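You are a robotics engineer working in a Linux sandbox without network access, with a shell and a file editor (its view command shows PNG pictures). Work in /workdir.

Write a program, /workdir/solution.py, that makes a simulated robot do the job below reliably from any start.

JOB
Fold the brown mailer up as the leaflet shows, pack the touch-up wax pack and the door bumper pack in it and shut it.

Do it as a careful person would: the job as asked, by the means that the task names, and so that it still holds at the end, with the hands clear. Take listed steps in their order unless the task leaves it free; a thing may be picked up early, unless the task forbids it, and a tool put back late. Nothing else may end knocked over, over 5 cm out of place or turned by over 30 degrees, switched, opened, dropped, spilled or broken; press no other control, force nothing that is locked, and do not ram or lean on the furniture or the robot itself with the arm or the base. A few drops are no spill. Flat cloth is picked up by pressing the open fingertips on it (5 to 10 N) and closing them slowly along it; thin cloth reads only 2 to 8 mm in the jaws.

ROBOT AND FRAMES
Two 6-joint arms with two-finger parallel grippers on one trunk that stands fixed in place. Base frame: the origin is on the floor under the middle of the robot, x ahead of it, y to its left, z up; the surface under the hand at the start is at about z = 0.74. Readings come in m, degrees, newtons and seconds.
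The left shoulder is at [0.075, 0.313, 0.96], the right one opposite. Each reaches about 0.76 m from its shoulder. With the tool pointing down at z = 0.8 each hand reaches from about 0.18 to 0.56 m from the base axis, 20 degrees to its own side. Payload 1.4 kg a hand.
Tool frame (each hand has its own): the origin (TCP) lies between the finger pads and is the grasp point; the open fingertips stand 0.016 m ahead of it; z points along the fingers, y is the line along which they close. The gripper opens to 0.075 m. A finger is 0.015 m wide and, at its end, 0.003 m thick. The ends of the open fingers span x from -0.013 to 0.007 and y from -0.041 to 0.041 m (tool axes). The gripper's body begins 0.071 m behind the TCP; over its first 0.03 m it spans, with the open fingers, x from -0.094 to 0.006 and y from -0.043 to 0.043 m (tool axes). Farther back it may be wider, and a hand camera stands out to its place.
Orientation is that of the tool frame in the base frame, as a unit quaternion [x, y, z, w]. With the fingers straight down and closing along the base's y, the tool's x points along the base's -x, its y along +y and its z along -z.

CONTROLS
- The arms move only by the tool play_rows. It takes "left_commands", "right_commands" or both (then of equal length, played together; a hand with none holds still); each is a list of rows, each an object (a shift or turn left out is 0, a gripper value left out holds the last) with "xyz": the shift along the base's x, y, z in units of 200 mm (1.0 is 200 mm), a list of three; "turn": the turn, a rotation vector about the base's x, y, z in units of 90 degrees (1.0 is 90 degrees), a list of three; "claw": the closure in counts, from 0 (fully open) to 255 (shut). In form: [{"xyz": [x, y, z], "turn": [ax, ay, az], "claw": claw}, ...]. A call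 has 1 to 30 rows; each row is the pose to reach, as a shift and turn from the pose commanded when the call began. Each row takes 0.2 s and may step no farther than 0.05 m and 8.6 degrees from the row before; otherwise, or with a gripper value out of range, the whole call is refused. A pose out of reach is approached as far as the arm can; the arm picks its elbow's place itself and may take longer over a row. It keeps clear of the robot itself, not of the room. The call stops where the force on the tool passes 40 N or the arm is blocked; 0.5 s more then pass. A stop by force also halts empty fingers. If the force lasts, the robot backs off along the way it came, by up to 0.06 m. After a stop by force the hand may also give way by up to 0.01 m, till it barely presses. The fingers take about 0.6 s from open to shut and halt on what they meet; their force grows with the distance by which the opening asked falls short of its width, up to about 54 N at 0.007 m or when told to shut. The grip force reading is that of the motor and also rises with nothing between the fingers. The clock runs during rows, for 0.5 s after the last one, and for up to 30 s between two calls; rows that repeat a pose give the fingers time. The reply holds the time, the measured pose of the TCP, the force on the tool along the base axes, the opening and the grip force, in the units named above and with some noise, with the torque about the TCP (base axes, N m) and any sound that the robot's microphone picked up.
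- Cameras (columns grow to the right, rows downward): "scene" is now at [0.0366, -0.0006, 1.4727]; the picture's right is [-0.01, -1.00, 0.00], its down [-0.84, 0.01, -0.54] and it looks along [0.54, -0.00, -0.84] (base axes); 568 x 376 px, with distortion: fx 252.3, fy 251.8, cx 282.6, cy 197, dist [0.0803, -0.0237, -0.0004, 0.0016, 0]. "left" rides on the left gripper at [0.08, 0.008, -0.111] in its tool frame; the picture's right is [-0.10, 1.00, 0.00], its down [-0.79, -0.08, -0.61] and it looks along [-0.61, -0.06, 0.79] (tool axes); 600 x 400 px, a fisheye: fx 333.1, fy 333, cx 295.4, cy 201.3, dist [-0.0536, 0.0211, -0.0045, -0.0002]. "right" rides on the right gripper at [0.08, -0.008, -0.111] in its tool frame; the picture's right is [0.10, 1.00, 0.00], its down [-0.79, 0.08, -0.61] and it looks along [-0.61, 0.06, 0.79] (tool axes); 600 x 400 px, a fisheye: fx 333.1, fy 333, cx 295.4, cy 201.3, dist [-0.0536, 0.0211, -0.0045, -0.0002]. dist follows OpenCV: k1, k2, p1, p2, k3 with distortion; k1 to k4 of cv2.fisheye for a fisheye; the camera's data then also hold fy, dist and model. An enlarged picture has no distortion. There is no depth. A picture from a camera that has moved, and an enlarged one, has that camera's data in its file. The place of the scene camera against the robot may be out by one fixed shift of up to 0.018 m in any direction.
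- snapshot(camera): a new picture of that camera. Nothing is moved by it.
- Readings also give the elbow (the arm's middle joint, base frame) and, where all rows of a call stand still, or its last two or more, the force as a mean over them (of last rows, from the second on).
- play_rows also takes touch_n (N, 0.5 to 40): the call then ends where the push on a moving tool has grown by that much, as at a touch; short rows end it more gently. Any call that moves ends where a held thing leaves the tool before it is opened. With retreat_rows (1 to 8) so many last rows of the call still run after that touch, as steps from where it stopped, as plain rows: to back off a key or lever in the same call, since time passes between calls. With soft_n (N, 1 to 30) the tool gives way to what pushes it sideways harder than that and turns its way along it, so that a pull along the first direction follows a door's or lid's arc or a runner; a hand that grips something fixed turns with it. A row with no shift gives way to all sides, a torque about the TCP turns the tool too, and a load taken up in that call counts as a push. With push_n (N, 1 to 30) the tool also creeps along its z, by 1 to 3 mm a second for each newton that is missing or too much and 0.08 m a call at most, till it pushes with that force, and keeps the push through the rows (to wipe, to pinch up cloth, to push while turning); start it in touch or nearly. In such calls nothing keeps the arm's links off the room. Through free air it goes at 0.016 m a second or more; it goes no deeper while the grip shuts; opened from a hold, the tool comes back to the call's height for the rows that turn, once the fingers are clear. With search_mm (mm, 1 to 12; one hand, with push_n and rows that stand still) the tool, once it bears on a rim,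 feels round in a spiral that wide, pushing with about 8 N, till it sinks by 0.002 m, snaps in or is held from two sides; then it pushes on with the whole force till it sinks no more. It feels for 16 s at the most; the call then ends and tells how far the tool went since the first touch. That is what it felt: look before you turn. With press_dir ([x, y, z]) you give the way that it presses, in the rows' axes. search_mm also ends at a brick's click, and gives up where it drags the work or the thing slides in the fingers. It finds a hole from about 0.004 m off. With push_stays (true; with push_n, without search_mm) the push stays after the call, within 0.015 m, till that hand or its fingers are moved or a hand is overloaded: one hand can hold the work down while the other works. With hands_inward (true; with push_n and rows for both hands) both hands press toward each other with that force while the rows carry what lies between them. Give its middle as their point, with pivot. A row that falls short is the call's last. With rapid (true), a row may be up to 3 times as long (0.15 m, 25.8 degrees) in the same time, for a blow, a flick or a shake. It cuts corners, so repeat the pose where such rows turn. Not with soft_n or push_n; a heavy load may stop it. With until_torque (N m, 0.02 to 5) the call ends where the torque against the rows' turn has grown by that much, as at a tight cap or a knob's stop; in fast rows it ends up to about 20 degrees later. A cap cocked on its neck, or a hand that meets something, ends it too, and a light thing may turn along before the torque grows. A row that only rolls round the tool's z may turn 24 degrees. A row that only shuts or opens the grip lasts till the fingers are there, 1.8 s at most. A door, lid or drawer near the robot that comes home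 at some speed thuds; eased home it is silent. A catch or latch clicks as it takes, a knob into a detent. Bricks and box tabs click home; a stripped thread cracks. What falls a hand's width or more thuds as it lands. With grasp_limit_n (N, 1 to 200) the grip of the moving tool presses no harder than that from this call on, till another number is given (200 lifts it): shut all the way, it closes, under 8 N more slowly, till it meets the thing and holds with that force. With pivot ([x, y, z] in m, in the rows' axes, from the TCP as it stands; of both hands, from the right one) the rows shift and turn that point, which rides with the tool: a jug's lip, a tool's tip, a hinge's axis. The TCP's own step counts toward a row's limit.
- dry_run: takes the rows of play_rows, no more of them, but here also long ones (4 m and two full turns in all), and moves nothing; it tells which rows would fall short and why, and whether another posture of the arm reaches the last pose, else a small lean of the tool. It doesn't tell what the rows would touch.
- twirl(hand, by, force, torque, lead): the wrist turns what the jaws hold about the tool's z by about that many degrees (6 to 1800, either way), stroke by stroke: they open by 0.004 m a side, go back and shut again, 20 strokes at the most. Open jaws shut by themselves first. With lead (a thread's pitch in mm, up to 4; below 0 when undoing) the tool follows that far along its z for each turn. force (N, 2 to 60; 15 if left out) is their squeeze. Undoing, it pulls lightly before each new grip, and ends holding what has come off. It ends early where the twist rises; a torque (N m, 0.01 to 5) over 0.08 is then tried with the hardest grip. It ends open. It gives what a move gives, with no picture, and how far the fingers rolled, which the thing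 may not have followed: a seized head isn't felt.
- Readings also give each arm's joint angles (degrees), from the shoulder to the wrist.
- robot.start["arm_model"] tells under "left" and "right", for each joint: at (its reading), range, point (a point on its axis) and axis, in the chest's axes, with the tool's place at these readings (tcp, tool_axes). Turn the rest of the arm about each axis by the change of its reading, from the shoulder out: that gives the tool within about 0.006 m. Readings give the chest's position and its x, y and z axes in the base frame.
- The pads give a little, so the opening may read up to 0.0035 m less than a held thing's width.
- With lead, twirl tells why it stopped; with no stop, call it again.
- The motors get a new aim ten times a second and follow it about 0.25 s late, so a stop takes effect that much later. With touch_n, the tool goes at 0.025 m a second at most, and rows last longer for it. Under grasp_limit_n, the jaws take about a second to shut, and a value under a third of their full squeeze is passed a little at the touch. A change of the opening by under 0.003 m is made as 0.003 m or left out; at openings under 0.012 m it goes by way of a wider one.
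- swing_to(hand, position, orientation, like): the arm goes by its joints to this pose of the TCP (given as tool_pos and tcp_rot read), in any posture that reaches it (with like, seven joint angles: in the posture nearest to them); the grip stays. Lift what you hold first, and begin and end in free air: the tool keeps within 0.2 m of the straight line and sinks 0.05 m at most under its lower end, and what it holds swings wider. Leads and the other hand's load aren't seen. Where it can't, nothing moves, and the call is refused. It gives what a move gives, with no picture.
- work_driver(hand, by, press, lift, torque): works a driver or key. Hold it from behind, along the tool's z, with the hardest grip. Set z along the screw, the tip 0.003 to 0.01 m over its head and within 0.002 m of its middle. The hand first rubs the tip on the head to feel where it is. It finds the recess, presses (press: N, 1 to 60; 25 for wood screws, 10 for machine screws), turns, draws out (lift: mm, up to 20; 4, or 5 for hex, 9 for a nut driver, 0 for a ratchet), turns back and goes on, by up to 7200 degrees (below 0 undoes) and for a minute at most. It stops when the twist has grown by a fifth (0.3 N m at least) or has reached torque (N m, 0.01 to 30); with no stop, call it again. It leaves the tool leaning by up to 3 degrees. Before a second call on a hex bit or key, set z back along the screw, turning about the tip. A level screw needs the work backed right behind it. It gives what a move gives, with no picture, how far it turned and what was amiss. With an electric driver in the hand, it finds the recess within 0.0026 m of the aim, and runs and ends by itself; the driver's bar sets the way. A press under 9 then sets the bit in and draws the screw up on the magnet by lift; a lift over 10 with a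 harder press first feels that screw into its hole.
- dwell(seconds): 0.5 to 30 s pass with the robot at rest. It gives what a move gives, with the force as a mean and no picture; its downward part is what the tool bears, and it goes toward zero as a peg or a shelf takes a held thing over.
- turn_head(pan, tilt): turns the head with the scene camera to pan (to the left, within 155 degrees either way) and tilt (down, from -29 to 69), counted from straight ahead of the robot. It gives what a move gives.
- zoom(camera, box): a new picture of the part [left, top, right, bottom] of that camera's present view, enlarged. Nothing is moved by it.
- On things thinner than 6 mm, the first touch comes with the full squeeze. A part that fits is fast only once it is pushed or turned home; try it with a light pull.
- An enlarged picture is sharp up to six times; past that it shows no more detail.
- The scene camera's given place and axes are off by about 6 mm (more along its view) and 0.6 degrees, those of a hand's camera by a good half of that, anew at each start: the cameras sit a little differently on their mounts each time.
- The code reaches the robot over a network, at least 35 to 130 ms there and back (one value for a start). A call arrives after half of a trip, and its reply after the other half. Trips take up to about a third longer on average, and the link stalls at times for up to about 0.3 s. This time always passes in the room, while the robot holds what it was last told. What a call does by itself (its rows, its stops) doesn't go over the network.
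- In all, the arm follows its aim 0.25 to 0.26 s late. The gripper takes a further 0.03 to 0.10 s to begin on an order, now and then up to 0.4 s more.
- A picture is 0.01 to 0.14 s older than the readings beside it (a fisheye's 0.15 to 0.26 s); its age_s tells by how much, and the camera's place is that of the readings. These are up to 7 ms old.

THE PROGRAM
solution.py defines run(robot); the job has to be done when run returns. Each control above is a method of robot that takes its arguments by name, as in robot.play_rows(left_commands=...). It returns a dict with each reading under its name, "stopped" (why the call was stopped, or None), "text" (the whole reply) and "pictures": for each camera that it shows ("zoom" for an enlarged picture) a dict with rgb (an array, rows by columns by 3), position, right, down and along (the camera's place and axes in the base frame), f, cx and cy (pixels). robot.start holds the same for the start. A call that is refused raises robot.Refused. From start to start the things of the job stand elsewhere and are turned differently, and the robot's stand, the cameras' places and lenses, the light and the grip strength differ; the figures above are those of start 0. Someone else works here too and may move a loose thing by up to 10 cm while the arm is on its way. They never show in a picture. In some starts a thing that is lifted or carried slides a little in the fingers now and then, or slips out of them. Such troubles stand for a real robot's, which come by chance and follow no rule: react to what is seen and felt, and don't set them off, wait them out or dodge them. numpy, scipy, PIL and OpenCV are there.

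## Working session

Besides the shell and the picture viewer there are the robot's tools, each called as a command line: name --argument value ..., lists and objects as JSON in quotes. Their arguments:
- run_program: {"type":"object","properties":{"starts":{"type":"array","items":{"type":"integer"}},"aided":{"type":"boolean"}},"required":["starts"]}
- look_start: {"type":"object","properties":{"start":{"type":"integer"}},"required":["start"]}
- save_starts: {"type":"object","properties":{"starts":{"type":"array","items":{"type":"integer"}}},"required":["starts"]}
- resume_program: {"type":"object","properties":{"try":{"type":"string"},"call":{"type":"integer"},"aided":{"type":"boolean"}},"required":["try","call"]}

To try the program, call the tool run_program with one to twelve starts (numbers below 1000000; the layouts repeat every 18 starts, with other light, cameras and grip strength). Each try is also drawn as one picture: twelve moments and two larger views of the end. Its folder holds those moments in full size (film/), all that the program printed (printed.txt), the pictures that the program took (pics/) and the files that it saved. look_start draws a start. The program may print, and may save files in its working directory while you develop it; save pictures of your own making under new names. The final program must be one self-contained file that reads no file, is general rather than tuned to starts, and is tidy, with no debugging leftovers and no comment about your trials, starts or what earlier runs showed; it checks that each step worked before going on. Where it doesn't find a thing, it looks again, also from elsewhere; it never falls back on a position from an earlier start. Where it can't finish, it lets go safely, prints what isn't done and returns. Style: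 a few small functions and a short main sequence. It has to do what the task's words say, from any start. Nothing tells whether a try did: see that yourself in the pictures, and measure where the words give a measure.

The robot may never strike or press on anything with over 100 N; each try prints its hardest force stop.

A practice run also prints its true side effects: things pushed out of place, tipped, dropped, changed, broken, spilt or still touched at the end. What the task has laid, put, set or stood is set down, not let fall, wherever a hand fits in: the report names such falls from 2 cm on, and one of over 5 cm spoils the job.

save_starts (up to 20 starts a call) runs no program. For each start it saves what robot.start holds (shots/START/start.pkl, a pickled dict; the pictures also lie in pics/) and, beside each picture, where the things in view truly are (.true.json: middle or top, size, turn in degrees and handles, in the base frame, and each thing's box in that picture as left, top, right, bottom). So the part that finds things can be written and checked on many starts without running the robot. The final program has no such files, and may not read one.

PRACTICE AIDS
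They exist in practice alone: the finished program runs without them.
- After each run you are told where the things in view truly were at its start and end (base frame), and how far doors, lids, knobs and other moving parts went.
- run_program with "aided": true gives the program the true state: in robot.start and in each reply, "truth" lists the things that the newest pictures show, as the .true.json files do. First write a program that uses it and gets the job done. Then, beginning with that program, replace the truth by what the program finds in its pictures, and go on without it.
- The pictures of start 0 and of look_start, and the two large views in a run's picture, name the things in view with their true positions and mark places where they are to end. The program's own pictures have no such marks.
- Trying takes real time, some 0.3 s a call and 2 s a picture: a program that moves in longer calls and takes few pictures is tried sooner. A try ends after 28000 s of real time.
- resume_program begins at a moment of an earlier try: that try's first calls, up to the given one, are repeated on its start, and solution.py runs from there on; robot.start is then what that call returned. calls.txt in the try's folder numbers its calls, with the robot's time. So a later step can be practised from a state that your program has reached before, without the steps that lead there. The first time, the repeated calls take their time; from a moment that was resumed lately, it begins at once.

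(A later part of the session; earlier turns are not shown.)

```bash
cd /workdir && cat src/c_arm.py src/d_calib.py
```

```text
# ---------------------------------------------------------------- arms

Goal = namedtuple("Goal", "tip axes force jaws", defaults=(np.zeros(3), None))
JOINTS = [0, 1, 3, 4, 5, 6]
TIP = 16.0
OPEN = 75.0
DOWN = spin(0, 180, 0)
STIFFNESS = np.radians([80, 80, 80, 10, 10, 10])
FRICTION = np.array([0.27, 0.65, 0.53, 0.42, 0.42, 0.38])
MOST_GIVE = 17.5
FLEX = np.array([0.12, 0.12, 0.15, 0.3, 0.5, 0.5])


class Arm:
    """An arm's joints: what they read, how far that is off, and what to command so that the fingertips arrive."""

    def __init__(self, side, start):
        model, chest = start["arm_model"][side], np.array(start["chest axes"]).T
        self.side, self.sign = side, SIDES[side]
        self.home, self.limits = np.array(model["at"])[JOINTS], np.array(model["range"])[JOINTS]
        self.pivots = (np.array(model["point"])[JOINTS] @ chest.T + start["chest position"]) * 1e3
        self.shafts = unit(np.array(model["axis"])[JOINTS] @ chest.T)
        self.axes = Rotation.from_matrix(chest @ np.array(model["tool_axes"]).T).as_matrix()
        self.tip = (chest @ model["tcp"] + start["chest position"]) * 1e3 + TIP * self.axes[:, 2]
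        self.offsets, self.joints, self.jaws = np.zeros(6), self.home, OPEN
        self.read(start)
        self.restart()

    def read(self, reply):
        self.read_axes = Rotation.from_quat(reply[f"{self.side}_tcp_rot"]).as_matrix()
        self.read_tip = np.array(reply[f"{self.side}_tool_pos"]) * 1e3 + TIP * self.read_axes[:, 2]
        self.joints = self.solve(self.read_tip, self.read_axes, np.array(reply[f"{self.side}_joint angles"])[JOINTS])
        self.width, self.squeeze = reply[f"{self.side}_grip_width"] * 1e3, reply[f"{self.side}_gripper_force"]

    def restart(self):
        """Takes the place where the arm stands as the one that it was sent to."""
        self.command, self.aim, self.drift = Goal(self.read_tip, self.read_axes), self.joints, np.zeros(6)
        self.goal = Goal(*self.true_pose())

    def chain(self, joints):
        """Fingertip, tool axes, and each joint's pivot and shaft."""
        turn, shift, pivots, shafts = np.eye(3), np.zeros(3), [], []
        for pivot, shaft, angle in zip(self.pivots, self.shafts, joints - self.home):
            pivots.append(turn @ pivot + shift)
            shafts.append(turn @ shaft)
            turn = turn @ spin(*shaft * angle)
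            shift = pivots[-1] - turn @ pivot
        return turn @ self.tip + shift, turn @ self.axes, np.array(pivots), np.array(shafts)

    def solve(self, tip, axes, joints):
        for _ in range(60):
            at, turned, pivots, shafts = self.chain(joints)
            miss = np.r_[tip - at, 4 * turn_between(turned, axes)]
            if np.linalg.norm(miss) < 0.02:
                break
            slopes = np.vstack([np.radians(np.cross(shafts, at - pivots)).T, 4 * shafts.T])
            step = np.linalg.solve(slopes.T @ slopes + 0.01 * np.eye(6), slopes.T @ miss)
            joints = joints + step * min(1, 15 / abs(step).max())
            joints[2] = max(joints[2], 28)
        return joints

    def reaches(self, tip, axes):
        """Whether the arm gets there with a bent elbow and no joint at its stop."""
        joints = self.solve(tip, axes, self.home)
        inside = (joints > self.limits[:, 0] + 8) & (joints < self.limits[:, 1] - 8)
        return inside.all() and joints[2] > 48 and np.linalg.norm(self.chain(joints)[0] - tip) < 1

    def torques(self, joints, force):
        """The joint torques (N m) that carry the arm's weight, and those that push the fingertip with a force."""
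        tip, axes, pivots, shafts = self.chain(joints)
        centres = [pivots[0], *(pivots[1:4] + pivots[2:5]) / 2, pivots[5], tip + axes @ (-30, 0, -116)]
        weights = np.array([0, 9.8, 9.8, 3.9, 3.9, 7.8])
        moments = [weights[k:] @ (centres[k:] - pivots[k]) for k in range(6)]
        return ((shafts * np.cross(moments, (0, 0, 1))).sum(1) / 1e3,
                (shafts * np.cross(tip - pivots, force)).sum(1) / 1e3)

    def bend(self, joints):
        """By how much the true joint angles exceed those that are read."""
        return self.offsets - FLEX * self.torques(joints, np.zeros(3))[0]

    def true_pose(self, joints=None):
        joints = self.joints if joints is None else joints
        return self.chain(joints + self.bend(joints))[:2]

    def lead(self, goal):
        """The pose to command for a goal: ahead of it by the joints' friction and by the give under the force."""
        bend = self.bend(self.aim)
        aim = self.solve(goal.tip, goal.axes, self.aim + bend) - bend
        self.drift = np.clip(self.drift + (aim - self.aim) / 0.1, -1, 1)
        self.aim, self.goal = aim, goal
        give = self.torques(aim, goal.force)[1] / STIFFNESS
        give *= MOST_GIVE / max(MOST_GIVE, np.linalg.norm(give @ self.chain(aim)[3]))
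        return Goal(*self.chain(aim + self.drift * FRICTION + give)[:2], jaws=goal.jaws)

    def rows(self, commands):
        """The rows of one call that leads through the commanded poses."""
        (tip, axes, *_), self.command = self.command, commands[-1]
        rows = []
        for command in commands:
            shift = command.tip - tip - TIP * (command.axes - axes)[:, 2]
            rows.append({"xyz": (shift / 200).tolist(), "turn": (turn_between(axes, command.axes) / 90).tolist()})
            if command.jaws is not None:
                rows[-1]["claw"], self.jaws = int(round(255 * (1 - command.jaws / OPEN))), command.jaws
        return rows


def between(start, end, count):
    """Evenly spaced goals after start, up to end."""
    turn = turn_between(start.axes, end.axes)
    opening = end.jaws if start.jaws is None else start.jaws
    return [Goal(start.tip + part * (end.tip - start.tip), spin(*part * turn) @ start.axes,
                 start.force + part * (end.force - start.force),
                 None if end.jaws is None else opening + part * (end.jaws - opening))
            for part in np.arange(1, count + 1) / count]


def in_step(routes, pace, swing):
    """Goals along the arms' routes, as many for each, at most pace (mm) and swing (degrees) apart."""
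    def rows_needed(start, end):
        way = np.linalg.norm(end.tip - start.tip) + 2 * np.linalg.norm(end.force - start.force)
        return int(np.ceil(max(1, way / pace, np.linalg.norm(turn_between(start.axes, end.axes)) / swing)))
    paths = {arm: [] for arm in routes}
    for leg in range(1, max(map(len, routes.values()))):
        ends = {arm: (route[min(leg, len(route)) - 1], route[min(leg, len(route) - 1)]) for arm, route in routes.items()}
        count = max(rows_needed(*pair) for pair in ends.values())
        for arm, pair in ends.items():
            paths[arm] += between(*pair, count)
    return paths


class Rig:
    """The robot, its two arms and what is known of the mailer."""

    def __init__(self, robot):
        self.robot = robot
        self.arms = self.left, self.right = Arm("left", robot.start), Arm("right", robot.start)
        self.shape, self.clicks = {}, 0

    def call(self, name, **arguments):
        reply = getattr(self.robot, name)(**arguments)
        self.clicks += reply["text"].count("click")
        for arm in self.arms:
            if f"{arm.side}_tool_pos" in reply:
                arm.read(reply)
        return reply

    def move(self, routes, pace=30, **options):
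        """Leads each arm through its goals; arms move together, goal by goal."""
        paths = in_step({arm: [arm.goal, *route] for arm, route in routes.items()}, pace, min(5.5, pace / 2))
        paths = {arm: [*map(arm.lead, path)] for arm, path in paths.items()}
        while any(paths.values()):
            paths = in_step({arm: [arm.command, *path] for arm, path in paths.items()}, 45, 8)
            reply = self.call("play_rows", **{f"{arm.side}_commands": arm.rows(path[:30]) for arm, path in paths.items()}, **options)
            slipped = re.search(r"row (\d+).*left the tool", reply["stopped"] or "")
            if slipped:
                paths = {arm: paths.get(arm, [])[int(slipped[1]) - 1:] or [arm.command] for arm in self.arms}
                for arm in self.arms:
                    arm.command = Goal(arm.read_tip, arm.read_axes)
            elif reply["stopped"] or "out of reach" in reply["text"]:
                for arm in self.arms if reply["stopped"] else routes:
                    arm.restart()
                raise Trouble(f"a move was cut short ({reply['stopped'] or 'out of reach'})")
            else:
                paths = {arm: path[30:] for arm, path in paths.items()}

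    def goal(self, tip, axes, force=(0, 0, 0), jaws=0):
        """A goal given in the mailer's frame."""
        yaw = spin(0, 0, self.shape["yaw"])
        return Goal(yaw @ tip + (self.shape["x"], self.shape["y"], TABLE), yaw @ axes, yaw @ force, jaws)

    def other(self, arm):
        return self.right if arm is self.left else self.left

    def place_of(self, arm):
        """Where an arm's fingertips are in the mailer's frame."""
        tip = arm.true_pose()[0]
        return (tip - (self.shape["x"], self.shape["y"], TABLE)) @ spin(0, 0, self.shape["yaw"])


def posture(arm, lean=0, pitch=0, turn=0, roll=0):
    """Tool axes: the wrist pitched toward the robot, leaned out to its own side and then swung to the front.

    The gripper's bulky side faces away from the robot; a roll of 90 turns it toward the other arm.
    """
    return (spin(0, 0, arm.sign * turn) @ spin(-arm.sign * lean, 0, 0) @ spin(0, -pitch, 0) @ DOWN
            @ spin(0, 0, arm.sign * roll))


# ---------------------------------------------------------------- finding the mailer, and the hands against it

TABLE_CORNER, TABLE_CELL = np.array([60.0, -640.0]), 2.0
FINGER = np.array([(6.5, 23.5, -52), (6.5, 12, -25), (6.5, 5.7, -8), (6.5, 3.8, 6), (6, 2.3, 15), (6, -0.25, 15),
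                   (-5.3, -0.25, 15), (-12.4, -0.25, 8), (-26, -0.25, -11), (-38, -0.25, -31)])


def scene_view(rig, points, margin=25):
    """An enlarged picture around the points, with the scene camera's known error taken out."""
    pixels = rig.overview.project(np.array(points, float))
    middle, size = (pixels.max(0) + pixels.min(0)) / 2, np.ptp(pixels, axis=0) + margin
    whole = np.array(rig.overview.colours.shape[1::-1])
    size = whole * min(1, max(size / whole))
    corner = np.clip(middle - size / 2, 0, whole - size)
    view = View(rig.call("zoom", camera="scene", box=[*map(int, corner), *map(int, corner + size)])["pictures"]["zoom"])
    view.camera = rig.overview.camera
    return view


def top_view(view, height=0):
    """The picture laid out on a level over the table: rows along x, columns along y."""
    cells = np.moveaxis(np.mgrid[:380, :640], 0, -1) * TABLE_CELL + TABLE_CORNER
    pixels = view.project(np.dstack([cells, np.full(cells.shape[:2], TABLE + height)]))
    return view.sample(pixels), view.shows(pixels)


def band_pass(image):
    return cv2.GaussianBlur(image, (0, 0), 1.2) - cv2.GaussianBlur(image, (0, 0), 5)


def rough_blank(view):
    """The shape at which a drawing of the blank, darker than the table and creased, matches the picture."""
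    colours, shown = top_view(view)
    warmth = cv2.blur(colours[..., 0] - colours[..., 2], (3, 3))
    brown = cv2.erode(np.uint8(shown & (warmth > 0.55 * np.median(warmth[shown]))), np.ones((9, 9)))
    image = cv2.copyMakeBorder(np.tanh(band_pass(colours.mean(-1)) / 0.02) * brown, *[160] * 4, cv2.BORDER_CONSTANT)
    guesses = []
    for yaw in range(-180, 180, 3):
        drawing = np.zeros((321, 321), np.float32)
        for panel in PANELS.values():
            corners = np.int32(16 * (160 + panel.outline @ spin(0, 0, yaw)[1::-1, :2].T / TABLE_CELL))
            cv2.fillPoly(drawing, [corners], -1, shift=4)
            cv2.polylines(drawing, [corners], True, -2, shift=4)
        _, score, _, cell = cv2.minMaxLoc(cv2.matchTemplate(image, band_pass(drawing), cv2.TM_CCORR))
        guesses.append((score, *TABLE_CORNER + TABLE_CELL * np.array(cell[::-1]), yaw))
    _, x, y, yaw = max(guesses)
    return {**dict.fromkeys(PANELS, 0), "x": x, "y": y, "yaw": yaw}


def shape_model(view, shape, names):
    kinds = placed_marks(shape, view.camera.origin).kinds

    def model(values):
        return placed_marks({**shape, **dict(zip(names, values))}, view.camera.origin, kinds), view.camera
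    return model, np.array([shape[name] for name in names], float)


def agreement(view, shape):
    """How much better than by chance the lines of a shape show in the picture, and how well they could."""
    middle, across, evidence, weight = card_evidence(view, placed_marks(shape, view.camera.origin), view.camera, 12)
    gaps = (middle[:, None] - middle) * 700 / view.picture["f"]
    crowd = (abs(np.einsum("ijk,ik->ij", gaps, across)) < 2.5) & (np.linalg.norm(gaps, axis=2) < 9) & (abs(across @ across.T) > 0.9)
    share = weight / (crowd @ weight + 1e-6)
    return share @ (nearest_peaks(evidence, 2.5)[1] - 0.5 * evidence.mean(1) - 0.3 * weight), share @ weight


def locked(shape, side):
    return shape[f"{side} inner wall"] > 95


def loose_creases(shape):
    """The creases that may have given a little, and by how much."""
    loose = {name: 2.5 for name in PANELS if 8 < shape[name] and not any(side in name and locked(shape, side) for side in SIDES)}
    loose.update({f"{side} lid wing": 2.5 for side in SIDES if 8 < shape[f"{side} lid wing"] < 80})
    loose.update({name: 0.7 for name in ("front wall", "back wall") if all(locked(shape, side) for side in SIDES)})
    return {**loose, "lid": 1.5} if shape["back wall"] > 8 else loose


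def nearest_shape(view, shape, slip, worked=()):
    """The shape fitted to the picture, for a mailer that may have slipped so far and had these creases worked."""
    spreads = {"x": slip, "y": slip, "yaw": slip / 3, **loose_creases(shape), **dict.fromkeys(worked, 5)}
    names, spread = [*spreads], np.array([*spreads.values()])
    model, expected = shape_model(view, shape, names)
    rough = search(view, model, expected, spread, int(np.clip(3.5 * slip * view.picture["f"] / 700, 30, 110)))
    model, _ = shape_model(view, {**shape, **dict(zip(names, rough))}, names)
    return {**shape, **dict(zip(names, refine(view, model, rough, spread, tolerances=(4, 3, 2, 2), expected=expected).values))}


def fit_shape(view, guesses, slip, worked=()):
    """The best shape near any of the guesses, with each worked crease tried through its whole swing."""
    def best_of(likeliest, *others):
        return max(likeliest, *others, likeliest, key=lambda shape: agreement(view, shape)[0] + 0.5 * (shape is likeliest))
    best = best_of(*(nearest_shape(view, guess, slip, worked) for guess in guesses))
    for name in worked:
        angles = np.arange(-2, 93 if name == "lid" else 112, 2)
        scores = gaussian_filter1d([agreement(view, {**best, name: angle})[0] for angle in angles], 0.7)
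        peaks = angles[(scores == maximum_filter1d(scores, 9)) & (scores >= scores.max() - 2) & (abs(angles - best[name]) > 4)]
        best = best_of(best, *(nearest_shape(view, {**best, name: angle}, 2, worked) for angle in peaks[:4]))
    return best


def park(rig, *arms):
    rig.move({arm: [Goal(np.array([270, arm.sign * 420, 950.0]), DOWN)] for arm in arms or rig.arms})


def shape_view(rig, shapes, margin):
    points = np.vstack([placed_marks(shape, rig.overview.camera.origin).points for shape in shapes])
    return scene_view(rig, points, margin)


def survey(rig, outcomes=({},), worked=(), slip=7):
    """Parks the arms and fits the mailer's shape to a new picture, from the likely changes; if need be all around."""
    def clarity(view, shape):
        rig.agree = getattr(rig, 'agree', []) + [np.divide(*agreement(view, shape))]
        return np.divide(*agreement(view, shape))
    park(rig)
    guesses = [{**rig.shape, **outcome} for outcome in outcomes]
    view = shape_view(rig, guesses, 25 + slip)
    shape = fit_shape(view, guesses, slip, worked)
    if clarity(view, shape) < 0.12:
        view = shape_view(rig, guesses, 90)
        around = [{**guess, "x": guess["x"] + x, "y": guess["y"] + y, "yaw": guess["yaw"] + yaw} for guess in guesses[:2]
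                  for x in range(-100, 101, 50) for y in range(-100, 101, 50) for yaw in (-15, 0, 15) if np.hypot(x, y) < 120]
        place = max((nearest_shape(view, guess, 16) for guess in around), key=lambda shape: agreement(view, shape)[0])
        guesses = [{**guess, **{name: place[name] for name in ("x", "y", "yaw")}} for guess in guesses]
        view = shape_view(rig, guesses, 30)
        shape = fit_shape(view, guesses, 5, worked)
        if clarity(view, shape) < 0.05:
            raise Trouble("the mailer's shape can't be made out")
    rig.shape = shape


def finger_marks():
    """The outline of the open fingers as the hand's camera sees it, in tool axes from the fingertips."""
    rows = []
    for sign in 1, -1:
        outline = (FINGER + (0, OPEN / 2, -TIP)) * (1, sign, 1)
        for a, b in zip(outline, outline[1:]):
            rows += [(a + part * (b - a), (b - a) / 7, sign * unit(np.cross(a - (80, 0, -127), b - a)), EDGE)
                     for part in (0.2, 0.5, 0.8)]
    return Marks(*map(np.array, zip(*rows)))


def find_mount(arm, views):
    """Where a hand's camera truly sits, in tool axes from the fingertips, by the fingers in its pictures."""
    mean = View({**views[-1].picture, "rgb": np.mean([view.picture["rgb"] for view in views], 0)})
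    told = Camera((mean.camera.origin - arm.read_tip) @ arm.read_axes, arm.read_axes.T @ mean.camera.axes)
    marks, spread = finger_marks(), np.repeat([3.5, 0.35], 3)

    def model(change):
        return marks, shifted(told, change, told.origin)
    rough = search(mean, model, np.zeros(6), spread, 40, finger_evidence)
    return model(refine(mean, model, rough, spread, finger_evidence, (3, 2, 2, 1.5)).values)[1]


def sighting(rig, arm, joints, view, mount, wide):
    """What a hand's picture tells: its pose error, how sure that is, and how the unknowns would explain it."""
    tip, axes, pivots, shafts = arm.chain(joints + arm.bend(joints))
    camera = Camera(tip + axes @ mount.origin, axes @ mount.axes)
    marks = placed_marks(rig.shape, camera.origin, MARKS.kinds)
    pixels = view.project(marks.points, camera)
    view.mask_strangers(pixels[view.shows(pixels)])

    def model(change):
        return marks, shifted(camera, change, tip)
    change = np.zeros(6)
    for spread, reach in [((9, 3.2), 80), ((3, 1.2), 30)] if wide else []:
        change = search(view, model, change, np.repeat(spread, 3), reach)
    fit = refine(view, model, change, np.repeat([8, 4], 3), tolerances=(4, 3, 2, 2))
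    sureness = np.linalg.inv(2 * np.linalg.inv(fit.information) + np.diag(np.repeat([0.4, 0.08], 3) ** 2))
    slopes, first = np.zeros((6, 21)), 3 + 9 * rig.arms.index(arm)
    slopes[:2, :2] = -np.eye(2)
    slopes[:, 2] = [*np.radians([tip[1] - rig.shape["y"], rig.shape["x"] - tip[0]]), 0, 0, 0, -1]
    slopes[:, first:first + 6] = np.hstack([np.radians(np.cross(shafts, tip - pivots)), shafts]).T
    slopes[3:, first + 6:first + 9] = axes
    return fit.values, sureness, slopes


def fit_hands(rig, shots, mounts):
    """Fits the mailer's place, the joints' offsets and the cameras' tilts to the pictures; the share that agree."""
    prior = np.diag(1 / np.array([12, 12, 1] + 2 * [1, 2.5, 2.5, 2.5, 2, 2, 0.3, 0.3, 0.3]) ** 2)
    total = np.zeros(21)
    for wide in True, False, False:
        errors, sureness, slopes = map(np.array, zip(*(sighting(rig, *shot, mounts[shot[0]], wide) for shot in shots)))
        trust = np.ones(len(shots))
        for scale in 400, 200, 100, 50, 30, 30, 30:
            weighted = np.einsum("n,nij,nik->njk", trust, slopes, sureness)
            step = np.linalg.solve(prior + (weighted @ slopes).sum(0), np.einsum("njk,nk", weighted, errors) - prior @ total)
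            misses = errors - slopes @ step
            trust = 1 / (1 + (np.einsum("ni,nij,nj->n", misses, sureness, misses) / scale) ** 2)
        total += step
        rig.shape.update({name: rig.shape[name] + change for name, change in zip(("x", "y", "yaw"), step)})
        for arm, change in zip(rig.arms, step[3:].reshape(2, 9)):
            arm.offsets = arm.offsets + change[:6]
            mounts[arm] = shifted(mounts[arm], np.r_[0, 0, 0, change[6:]], np.zeros(3))
    return trust


def take_shots(rig, arm):
    """Pictures of the blank from the postures in which the hand will work."""
    shots = []
    for x, y, height, lean, pitch, turn in ((380, 150, 110, 10, 0, 0), (430, 170, 80, 45, 0, 0), (340, 200, 90, 40, 0, 20),
                                            (340, 90, 80, 20, 0, 30), (330, 20, 100, 0, 10, 30), (410, 0, 80, 25, 0, 0),
                                            (440, 80, 120, 45, 15, 10), (370, 110, 75, 0, 20, -10),
                                            (400, 130, 90, 0, 40, -90), (310, 50, 80, -15, 25, -90)):
        tip = np.array([x, arm.sign * y, TABLE + height])
        rig.move({arm: [Goal(tip, posture(arm, lean, pitch, turn), jaws=OPEN)]})
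        shots.append((arm, arm.joints, View(rig.call("snapshot", camera=arm.side)["pictures"][arm.side])))
    return shots, find_mount(arm, [view for _, _, view in shots])


def find_blank(rig, tilt):
    """Finds the flat blank with the head at a tilt; returns the picture."""
    rig.call("turn_head", pan=0, tilt=tilt)
    rig.overview = View(rig.call("snapshot", camera="scene")["pictures"]["scene"])
    guess = rough_blank(scene_view(rig, [(x, y, TABLE) for x in (150, 740) for y in (-330, 330)], 0))
    view = shape_view(rig, [guess], 25)
    view.mask_strangers(view.project(placed_marks(guess, view.camera.origin).points))
    rig.shape = nearest_shape(view, guess, 6)
    return view


def fit_scene_camera(rig, view):
    """Corrects the scene camera's place so that it sees the blank where the hands do."""
    marks, pivot = placed_marks(rig.shape, view.camera.origin), np.array([rig.shape["x"], rig.shape["y"], TABLE])

    def model(change):
        return marks, shifted(view.camera, change, pivot)
    spread = np.repeat([15, 0.8], 3)
    rig.overview.camera = model(refine(view, model, search(view, model, np.zeros(6), spread, 60), spread).values)[1]


def calibrate(rig):
    """Finds the blank, and by it the errors of the arms and cameras; again if it was moved meanwhile."""
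    park(rig)
    for tilt in 62, 66, 58:
        view, shots, mounts = find_blank(rig, tilt), [], {}
        for arm in rig.arms:
            arm.offsets = np.zeros(6)
            more, mounts[arm] = take_shots(rig, arm)
            shots += more
            park(rig, arm)
        trust = fit_hands(rig, shots, mounts)
        fit_scene_camera(rig, view)
        for arm in rig.arms:
            arm.goal, arm.mount = Goal(*arm.true_pose(arm.aim)), mounts[arm]
        before = rig.shape
        with suppress(Trouble):
            survey(rig)
            log('trust', np.sort(trust)[:8], 'moved', [rig.shape[k] - before[k] for k in ('x', 'y', 'yaw')], 'offs', rig.left.offsets, '|', rig.right.offsets)
            if np.median(trust) > 0.5 and max(abs(rig.shape[name] - before[name]) for name in ("x", "y", "yaw")) < 3:
                return
    raise Trouble("the flat mailer is not to be made out")
```

```bash
cd /workdir && cat src/e_steps.py src/f_fold.py
```

```text
# ---------------------------------------------------------------- moving and holding the mailer

def on_table(shape, point):
    return spin(0, 0, shape["yaw"]) @ point + (shape["x"], shape["y"], TABLE)


def outreach(arm, tip):
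    """How far a place is from an arm's shoulder, seen from above."""
    return np.linalg.norm((tip - arm.pivots[0])[:2])


def sliding_spots(rig, target):
    """A spot on the card for each hand: far apart, and in easy reach before and after the slide."""
    def strain(arm, spot):
        places = [on_table(shape, spot) for shape in (rig.shape, target)]
        return max(max(0, 3 * (280 - tip[0]), outreach(arm, tip) - 510, -arm.sign * tip[1]) for tip in places)
    spots = [(0, 195), (0, 125), (30, 125)] + ([(-88, 118), (88, 118), (185, 108)] if rig.shape["back wall"] < 10 else [])
    pairs = [(np.array([*a, CARD]), np.array([b[0], -b[1], CARD])) for a in spots for b in spots]
    best = max(pairs, key=lambda pair: np.linalg.norm(pair[0] - pair[1]) - 5 * sum(map(strain, rig.arms, pair)))
    return dict(zip(rig.arms, best))


def slide(rig, target):
    """Presses a fingertip on either side of the mailer and slides it to the target x, y and yaw."""
    start, target = rig.shape, {**rig.shape, **target}
    stages = [{name: start[name] + part * (target[name] - start[name]) for name in ("x", "y", "yaw")}
              for part in np.linspace(0, 1, 7)]
    routes = {}
    for arm, spot in sliding_spots(rig, target).items():
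        tips = [on_table(stage, spot) for stage in stages]
        pulls = 4 * unit(np.gradient(tips, axis=0)) - 8 * UP
        route = [(tips[0] + 70 * UP, 0 * UP), (tips[0] + 10 * UP, 0 * UP), (tips[0], -8 * UP), *zip(tips, pulls)]
        routes[arm] = [Goal(tip, posture(arm, 15, np.clip((outreach(arm, tip) - 400) / 6, 0, 25), -10), force, 0) for tip, force in route]
    rig.move({arm: route[:1] for arm, route in routes.items()})
    rig.move({arm: route[1:] for arm, route in routes.items()}, 7)
    let_go(rig, *rig.arms)


def let_go(rig, *arms, lift=90):
    """Eases the fingertips' push off where they stand, opens them if they pinch, and draws them back."""
    def route(arm):
        tip, axes, jaws = arm.true_pose()[0], arm.goal.axes, 30 * (arm.width > 1)
        return [Goal(tip, axes, -5 * UP), *[Goal(tip + 2 * UP, axes, jaws=jaws)] * 3, Goal(tip - lift * axes[:, 2], axes)]
    rig.move({arm: route(arm) for arm in arms}, 12)


def hold(rig, arm, spot, axes, force=(0, 0, -20)):
    """Presses the card to the table with a fingertip."""
    rig.move({arm: [rig.goal((*spot, 110), axes)]})
    rig.move({arm: [rig.goal((*spot, 14), axes)]}, 15)
    rig.move({arm: [rig.goal((*spot, CARD), axes, push) for push in (0 * UP, -8 * UP, force)]}, 4)


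def on_flap(rig, name, angle, reach, along, behind=0):
    """In the mailer's frame: the point so far from a flap's crease, along it and behind it, with the flap at an angle."""
    _, hinge, outward, _ = PANELS[name]
    axes, origin = panel_frames({**rig.shape, name: angle, "x": 0, "y": 0, "yaw": 0})[name]
    return origin + axes @ (hinge + reach * outward + along * abs(outward[[1, 0, 2]]) - behind * UP) - TABLE * UP


def pad_goal(rig, point, axes, toward, force=(0, 0, 0), jaws=40):
    """A goal that puts one finger's end at a point, with the other finger toward the given side of it."""
    return rig.goal(point + axes[:, 1] * np.sign(axes[:, 1] @ toward) * jaws / 2, axes, force, abs(jaws))


def pry(rig, arm, name, width, along, axes, force, rise):
    """Lifts a flat flap's edge by the friction of a finger's pad till it stays ajar, then gets the pad under it."""
    inward, edge = -PANELS[name].outward, on_flap(rig, name, 0, width, along, CARD / 2)

    def pad(point, push=(0, 0, 0)):
        return pad_goal(rig, point, axes, inward, push)

    def missed():
        return (arm.true_pose()[0] - arm.goal.tip) @ spin(0, 0, rig.shape["yaw"])

    def landing(push):
        return [pad(edge - 9 * inward + 10 * UP), pad(edge - 9 * inward, -2.5 * UP), pad(edge, push * inward - 2.5 * UP)]

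    def lifted(angle):
        radial, rising = cos(angle) * inward - sin(angle) * UP, sin(angle) * inward + cos(angle) * UP
        return pad(edge + width * (inward - radial) + give * radial, force * (radial + min(0.5, angle / 30) * rising))
    rig.move({arm: [pad(edge - 12 * inward + 70 * UP)]})
    rig.move({arm: [pad(edge - 12 * inward + 12 * UP), pad(edge - 12 * inward - 4 * UP, -4 * UP)]}, 6)
    edge[2] += missed()[2] - 4
    log('pry', name, 'table', edge[2], missed())
    rig.move({arm: landing(force)}, 6)
    start, give = rig.place_of(arm), missed() @ inward
    log('  miss', missed())
    for arc in (3, 10, 20), (28,), (36,), (44,), (52,):
        rig.move({arm: [*map(lifted, arc)]}, 4)
        log('  ', arc[-1], rig.place_of(arm) - start)
        if rig.place_of(arm)[2] - start[2] > rise:
            break
    rig.call("dwell", seconds=4); show(rig, arm, 'pry')
    rig.move({arm: [pad(edge - 10 * inward + 20 * UP), *landing(2)]}, 6)
    show(rig, arm, 'bite')


def push_goal(rig, name, angle, reach, along, behind, axes, force, jaws=0):
    """A goal that pushes a flap shut: with the closed fingers, or with the pad of the trailing one if they are open."""
    point, beyond = (on_flap(rig, name, angle, reach, along, depth) for depth in (behind, behind - 1))
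    return pad_goal(rig, point, axes, -PANELS[name].outward, force * (beyond - point), jaws)


def rim_goal(rig, name, angle, width, along, axes, force, overlap=16):
    """A goal that pushes a flap shut with the pad of one open finger, which reaches so far past the flap's edge."""
    edge, face, beyond = (on_flap(rig, name, angle, width - back, along, depth) for back, depth in ((0, 1.5), (overlap, 1.5), (0, 0.5)))
    point = edge + overlap * axes[:, 2] if axes[:, 2] @ (beyond - edge) < 0 else face
    point[2] = max(point[2], 4)
    return pad_goal(rig, point, axes, -PANELS[name].outward, force * (beyond - edge), 26)


def push_along(rig, arm, route, force, most):
    """Follows goals whose forces are of unit size, pushing as hard as it takes; the holding hand braces against it."""
    holder, held = rig.other(arm), rig.other(arm).goal
    for goal in route:
        for _ in range(3):
            brace = held._replace(force=held.force - 0.6 * force * goal.force * (1, 1, 0))
            rig.move({arm: [goal._replace(force=force * goal.force)], holder: [brace]}, 8)
            lag, spare = (goal.tip - arm.true_pose()[0]) @ goal.force, most - force
            force = np.clip(force + lag / 4 + most / 20, 0, most)
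            show(rig, arm, 'f%.1f' % force)
            if lag < 5 or spare < 0.5:
                break
    return held


def overbend(rig, arm, route, force, most):
    """Follows a route that folds a flap well past square, waits for the crease to take a set, and eases back."""
    held = push_along(rig, arm, route, force, most)
    rig.call("dwell", seconds=8); peek(rig, 'bent', (0, 0, 50), 220)
    back = [goal._replace(force=0 * UP) for goal in route[-2:len(route) // 3:-1]]
    rig.move({arm: back, rig.other(arm): [held]}, 10)


def draw_back(rig, arm, distance=80):
    """Draws the fingers back along their length."""
    rig.move({arm: [arm.goal._replace(tip=arm.goal.tip - distance * arm.goal.axes[:, 2], force=0 * UP)]}, 15)


def enter(rig, arm, goal, distance=80):
    """Brings the fingers to a goal along their length."""
    rig.move({arm: [goal._replace(tip=goal.tip - distance * goal.axes[:, 2], force=0 * UP)]})
    rig.move({arm: [goal]}, 12)


def hold_floor(rig, arm):
    hold(rig, arm, (-20, arm.sign * 33), posture(arm, 14, 8), -18 * UP)


def wall_grip(rig, arm, height, press=0, jaws=0):
    """A goal with the fingers on either side of a side wall."""
    return rig.goal((0, arm.sign * 90, height), posture(arm, 0, 33), press * np.array([0.2, 0, -1]), jaws)


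def hold_wall(rig, arm):
    enter(rig, arm, wall_grip(rig, arm, 30, jaws=35))
    rig.move({arm: [wall_grip(rig, arm, 30, press) for press in (0, 0, 0, 0, 0, 16)]}, 8, grasp_limit_n=40)


def hold_side_flap(rig, arm, u):
    hold(rig, arm, (u, arm.sign * 138), posture(arm, 39, -4), -18 * UP)


# ---------------------------------------------------------------- folding the box

def lift_lid(rig):
    """Takes the flat lid by its right wing and lifts it till the back wall stays ajar."""
    left, right, wing = *rig.arms, "right lid wing"

    def grip(angle, jaws=0, force=0):
        rig.shape["back wall"] = angle
        axes = spin(0, -angle, 0) @ posture(right, 38, 15 - 0.55 * angle)
        return rig.goal(on_flap(rig, wing, 52, 24, 172), axes, force * np.array([-sin(angle), 0, cos(angle)]), jaws)
    hold(rig, left, (175, 55), posture(left, 10, 15), (0, -2, -17))
    pry(rig, right, wing, 53.4, 190, posture(right, 10, 20), 7, 23)
    arc = [push_goal(rig, wing, angle, reach, along, CARD / 2, posture(right, lean, 18), 2.5, 40)
           for angle, reach, along, lean in ((5, 45, 190, 10), (20, 45, 190, 10), (35, 42, 188, 14), (50, 36, 182, 24))]
    rig.move({right: [*arc, grip(0, 12), *[grip(0)] * 4]}, 6, grasp_limit_n=15); show(rig, right, 'pinch'); peek(rig, 'pinch', (90, -60, 50), 170)
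    let_go(rig, left)
    hold(rig, left, (-35, 62), posture(left, 38, roll=90), -13 * UP)
    rig.move({right: [grip(angle, 0, 2) for angle in range(12, 97, 12)]}, 8)
    rig.call("dwell", seconds=5); show(rig, right, 'lifted'); peek(rig, 'lifted', (90, -60, 50), 170)
    rig.move({right: [grip(80), grip(65), grip(58), grip(58, 30)]}, 8, grasp_limit_n=200)
    draw_back(rig, right)
    let_go(rig, left)


def bend_back_wall(rig):
    """Gets behind the lid and pushes the back wall over."""
    left, right, ajar = *rig.arms, rig.shape["back wall"]

    def behind(angle, gap, lean, v=-52, force=1):
        return push_goal(rig, "back wall", angle, 102, v, gap, posture(right, lean, 4), force)
    hold_side_flap(rig, left, -15)
    beside = behind(ajar, 55, 55, -175, 0)
    rig.move({right: [beside._replace(tip=beside.tip + (0, -20, 60)), beside]})
    rig.move({right: [behind(ajar, 55, 55, force=0)]}, 15); show(rig, right, 'under'); peek(rig, 'under', (90, -60, 50), 170)
    route = [behind(*stage) for stage in ((52, 28, 55), (70, 15, 55), (90, 7, 52), (110, 4, 45), (125, 3, 40), (135, 3, 35), (144, 3, 30))
             if stage[0] > ajar]
    overbend(rig, right, route, 1, 3)
    rig.move({right: [behind(70, 20, 55, force=0)]}, 10)
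    draw_back(rig, right)
    let_go(rig, left)


def crack_front_wall(rig):
    """Holds the front wall flat and tips the rest up by the left wing, till the crease between them stays ajar."""
    left, right, wing = *rig.arms, "left lid wing"
    crease, back = on_flap(rig, "front wall", 0, 0, 0), rig.shape["back wall"]

    def grip(tilt, jaws=0, force=0):
        rig.shape["back wall"] = back - 0.36 * tilt
        tipped, arm = spin(0, -tilt, 0), on_flap(rig, wing, 0, 26, 182) - crease
        axes = tipped @ spin(0, 90 - rig.shape["back wall"], 0) @ posture(left, 48, roll=90)
        return rig.goal(crease + tipped @ arm, axes, force * tipped @ unit(np.cross(arm, (0, 1, 0))), jaws)
    hold(rig, right, (-90, -25), posture(right, 44, 0, 30, 115), -15 * UP)
    enter(rig, left, grip(0, 55))
    rig.move({left: [grip(0)] * 5}, grasp_limit_n=15); show(rig, left, 'pinch'); peek(rig, 'pinch', (0, 0, 80), 220)
    rig.move({left: [grip(tilt, 0, 1.5) for tilt in range(10, 51, 10)]}, 8)
    rig.call("dwell", seconds=6); show(rig, left, 'tipped'); peek(rig, 'tipped', (0, 0, 80), 220)
    rig.move({left: [grip(38), grip(27)]}, 8)
    let_go(rig, right)
    draw_back(rig, right, 60); peek(rig, 'free', (0, 0, 80), 220)
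    rig.move({left: [grip(15), grip(0), grip(0, 40)]}, 8, grasp_limit_n=200)
    draw_back(rig, left)


def bend_front_wall(rig):
    left, right, ajar = *rig.arms, rig.shape["front wall"]

    def behind(angle, force=1):
        return rim_goal(rig, "front wall", angle, 62.4, 20, posture(right, -33 + angle / 12, 37, -90), force)
    hold(rig, left, (22, 64), posture(left, 45, 0, 3, 92), -22 * UP)
    under = behind(ajar - 4, 0)
    rig.move({right: [under._replace(tip=under.tip + (-12, 0, 80))]})
    rig.move({right: [under._replace(tip=under.tip + (-12, 0, 0)), under]}, 10)
    overbend(rig, right, [behind(angle) for angle in range(35, 146, 11) if angle > ajar], 2, 8)
    draw_back(rig, right)
    let_go(rig, left)


def swing_flap(rig, arm, name, along, posture_at, most):
    """Pushes a small flap of an upright panel from behind till it is well past square."""
    route = [push_goal(rig, name, angle, 42, along, 4, posture_at(angle), 1)
             for angle in np.r_[np.linspace(rig.shape[name] - 18, 70, 5), 90, 110, 130, 146]]
    enter(rig, arm, route[0]._replace(force=0 * UP), 60); show(rig, arm, 'entered')
    overbend(rig, arm, route[1:], 0.5, most)
    draw_back(rig, arm)


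def fold_ears(rig, arm):
    """Folds the ears on an arm's side in, while the other arm holds the side flap across from them."""
    def from_behind(angle):
        return posture(arm, 59, 0, np.clip(0.3 * angle - 9, 0, 34), 25 - angle / 6)
    hold_side_flap(rig, rig.other(arm), -8)
    for end, along, posture_at in ("back", 73, from_behind), ("front", -71, lambda _: posture(arm, 47, roll=90)):
        if rig.shape[f"{arm.side} {end} ear"] < 76:
            swing_flap(rig, arm, f"{arm.side} {end} ear", along, posture_at, 3)
    let_go(rig, rig.other(arm))


def side_panels(arm):
    return [f"{arm.side} {part}" for part in ("outer wall", "wall top", "inner wall")]


def raise_side(rig, arm):
    """Pries the end of a side flap up and lifts it till the outer wall stays half up."""
    outer, top, inner = side_panels(arm)

    def rim(raised, curled, lean):
        rig.shape.update({outer: raised, top: curled / 2})
        return rim_goal(rig, inner, curled / 2, 60.6, 0, posture(arm, lean, 10), 1)
    (hold_floor if arm is rig.right else hold_wall)(rig, rig.other(arm))
    pry(rig, arm, top, 67.4, 0, posture(arm, 10, 10), 5, 38); peek(rig, 'pried', (0, arm.sign * 120, 30), 170)
    overbend(rig, arm, [rim(*stage) for stage in ((3, 22, 20), (15, 28, 30), (30, 33, 30), (45, 37, 30), (60, 40, 30), (75, 42, 30))], 1, 4)
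    draw_back(rig, arm)
    let_go(rig, rig.other(arm))


def press_ears(rig, arm):
    """Presses on the top edges of both ears on an arm's side and draws them together, which stands their walls upright."""
    def on_ears(rise, force, slip=0, **walls):
        rig.shape.update(walls)
        ears = [(f"{arm.side} {end} ear", along) for end, along in (("front", -112.6), ("back", 112.6))]
        front, back = (on_flap(rig, ear, rig.shape[ear], 33, along) for ear, along in ears)
        slant = np.degrees(np.arctan2(back[1] - front[1], back[0] - front[0]))
        tip, axes = (front + back) / 2 + (0, -12 * arm.sign, rise), spin(0, 0, np.clip(slant, -5, 5)) @ posture(arm, 38, 0, 0, -90)
        return rig.goal(tip, axes, -force * UP, min(OPEN, back[0] - front[0] - 4 - slip))
    rig.move({arm: [on_ears(70, 0)]})
    rig.move({arm: [on_ears(14, 0), on_ears(0, 0), on_ears(0, 12)]}, 6); show(rig, arm, 'on ears'); peek(rig, 'on ears', (0, 0, 60), 150)
    rig.move({arm: [on_ears(0, 13, 0, **{"front wall": 90, "back wall": 90})] + [on_ears(0, 13, slip) for slip in (4, 8)]}, 1.5); show(rig, arm, 'drawn')


def click_tabs(rig, arm):
    """Slides the fingers down the double wall that they pinch lightly, which drags the tabs into their slots."""
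    for press in range(8, 19, 2):
        height = rig.place_of(arm)[2]
        if not rig.clicks and press < height / 2:
            rig.move({arm: [wall_grip(rig, arm, height, press, None)] * 3}, 4); show(rig, arm, 'slide %d g%.0f' % (press, arm.squeeze))


def roll_side(rig, arm):
    """Rolls the inner wall over with one finger while the other backs the outer wall."""
    outer, top, inner = side_panels(arm)
    holder, raised, curled = rig.other(arm), rig.shape[outer], rig.shape[top] + rig.shape[inner]

    def behind(raised, curled, lean, jaws=60, reach=41, gap=3.5, force=1):
        rig.shape.update({outer: raised, top: curled / 2})
        return push_goal(rig, inner, curled / 2, reach, 0, gap, posture(arm, lean, 33), force, -jaws)
    (hold_floor if arm is rig.right else hold_wall)(rig, holder)
    enter(rig, arm, behind(raised, curled, 35, gap=18, force=0), 60)
    stages = (55, 35, 35), (70, 45, 32), (82, 56, 29), (88, 70, 26), (89, 86, 23)
    level = [behind(*stage) for stage in stages if stage[0] > raised]
    push_along(rig, arm, level, 1.5, 6); peek(rig, 'level', (0, arm.sign * 40, 60), 150)
    let_go(rig, holder)
    if arm is rig.right:
        press_ears(rig, holder); peek(rig, 'ears', (0, arm.sign * 40, 60), 150)
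    route = [behind(90, curled, lean, jaws, 38, 2, 3) for curled, lean, jaws in ((100, 20, 52), (120, 10, 46), (140, 0, 37))]
    rig.move({arm: [goal._replace(force=goal.force * UP) for goal in route]}, 4, grasp_limit_n=200)
    rig.clicks = 0
    for jaws in 8.5, 8, 9, 7.5:
        rig.move({arm: [behind(90, 156, -11, 32, 36, 2, 0)]}, 4); show(rig, arm, 'leaning'); peek(rig, '', (0, arm.sign * 40, 60), 150)
        rig.move({arm: [behind(90, 170, -6, 17, 35, 2, 0), *[wall_grip(rig, arm, 32, 0, jaws)] * 4]}, 2); show(rig, arm, 'upright g%.0f' % arm.squeeze); peek(rig, '', (0, arm.sign * 40, 60), 150)
        if arm.width < 11.5:
            click_tabs(rig, arm); peek(rig, '', (0, arm.sign * 40, 60), 150)
        let_go(rig, arm, lift=10)
        if rig.clicks:
            break
    else:
        rig.move({arm: [goal._replace(force=0 * UP) for goal in (level + route)[::-1]]}, 8)
    draw_back(rig, arm, 100)
    if arm is rig.right:
        let_go(rig, holder)
    if rig.clicks:
        return {outer: 90, top: 78, inner: 102, "front wall": 88, "back wall": 88}
```

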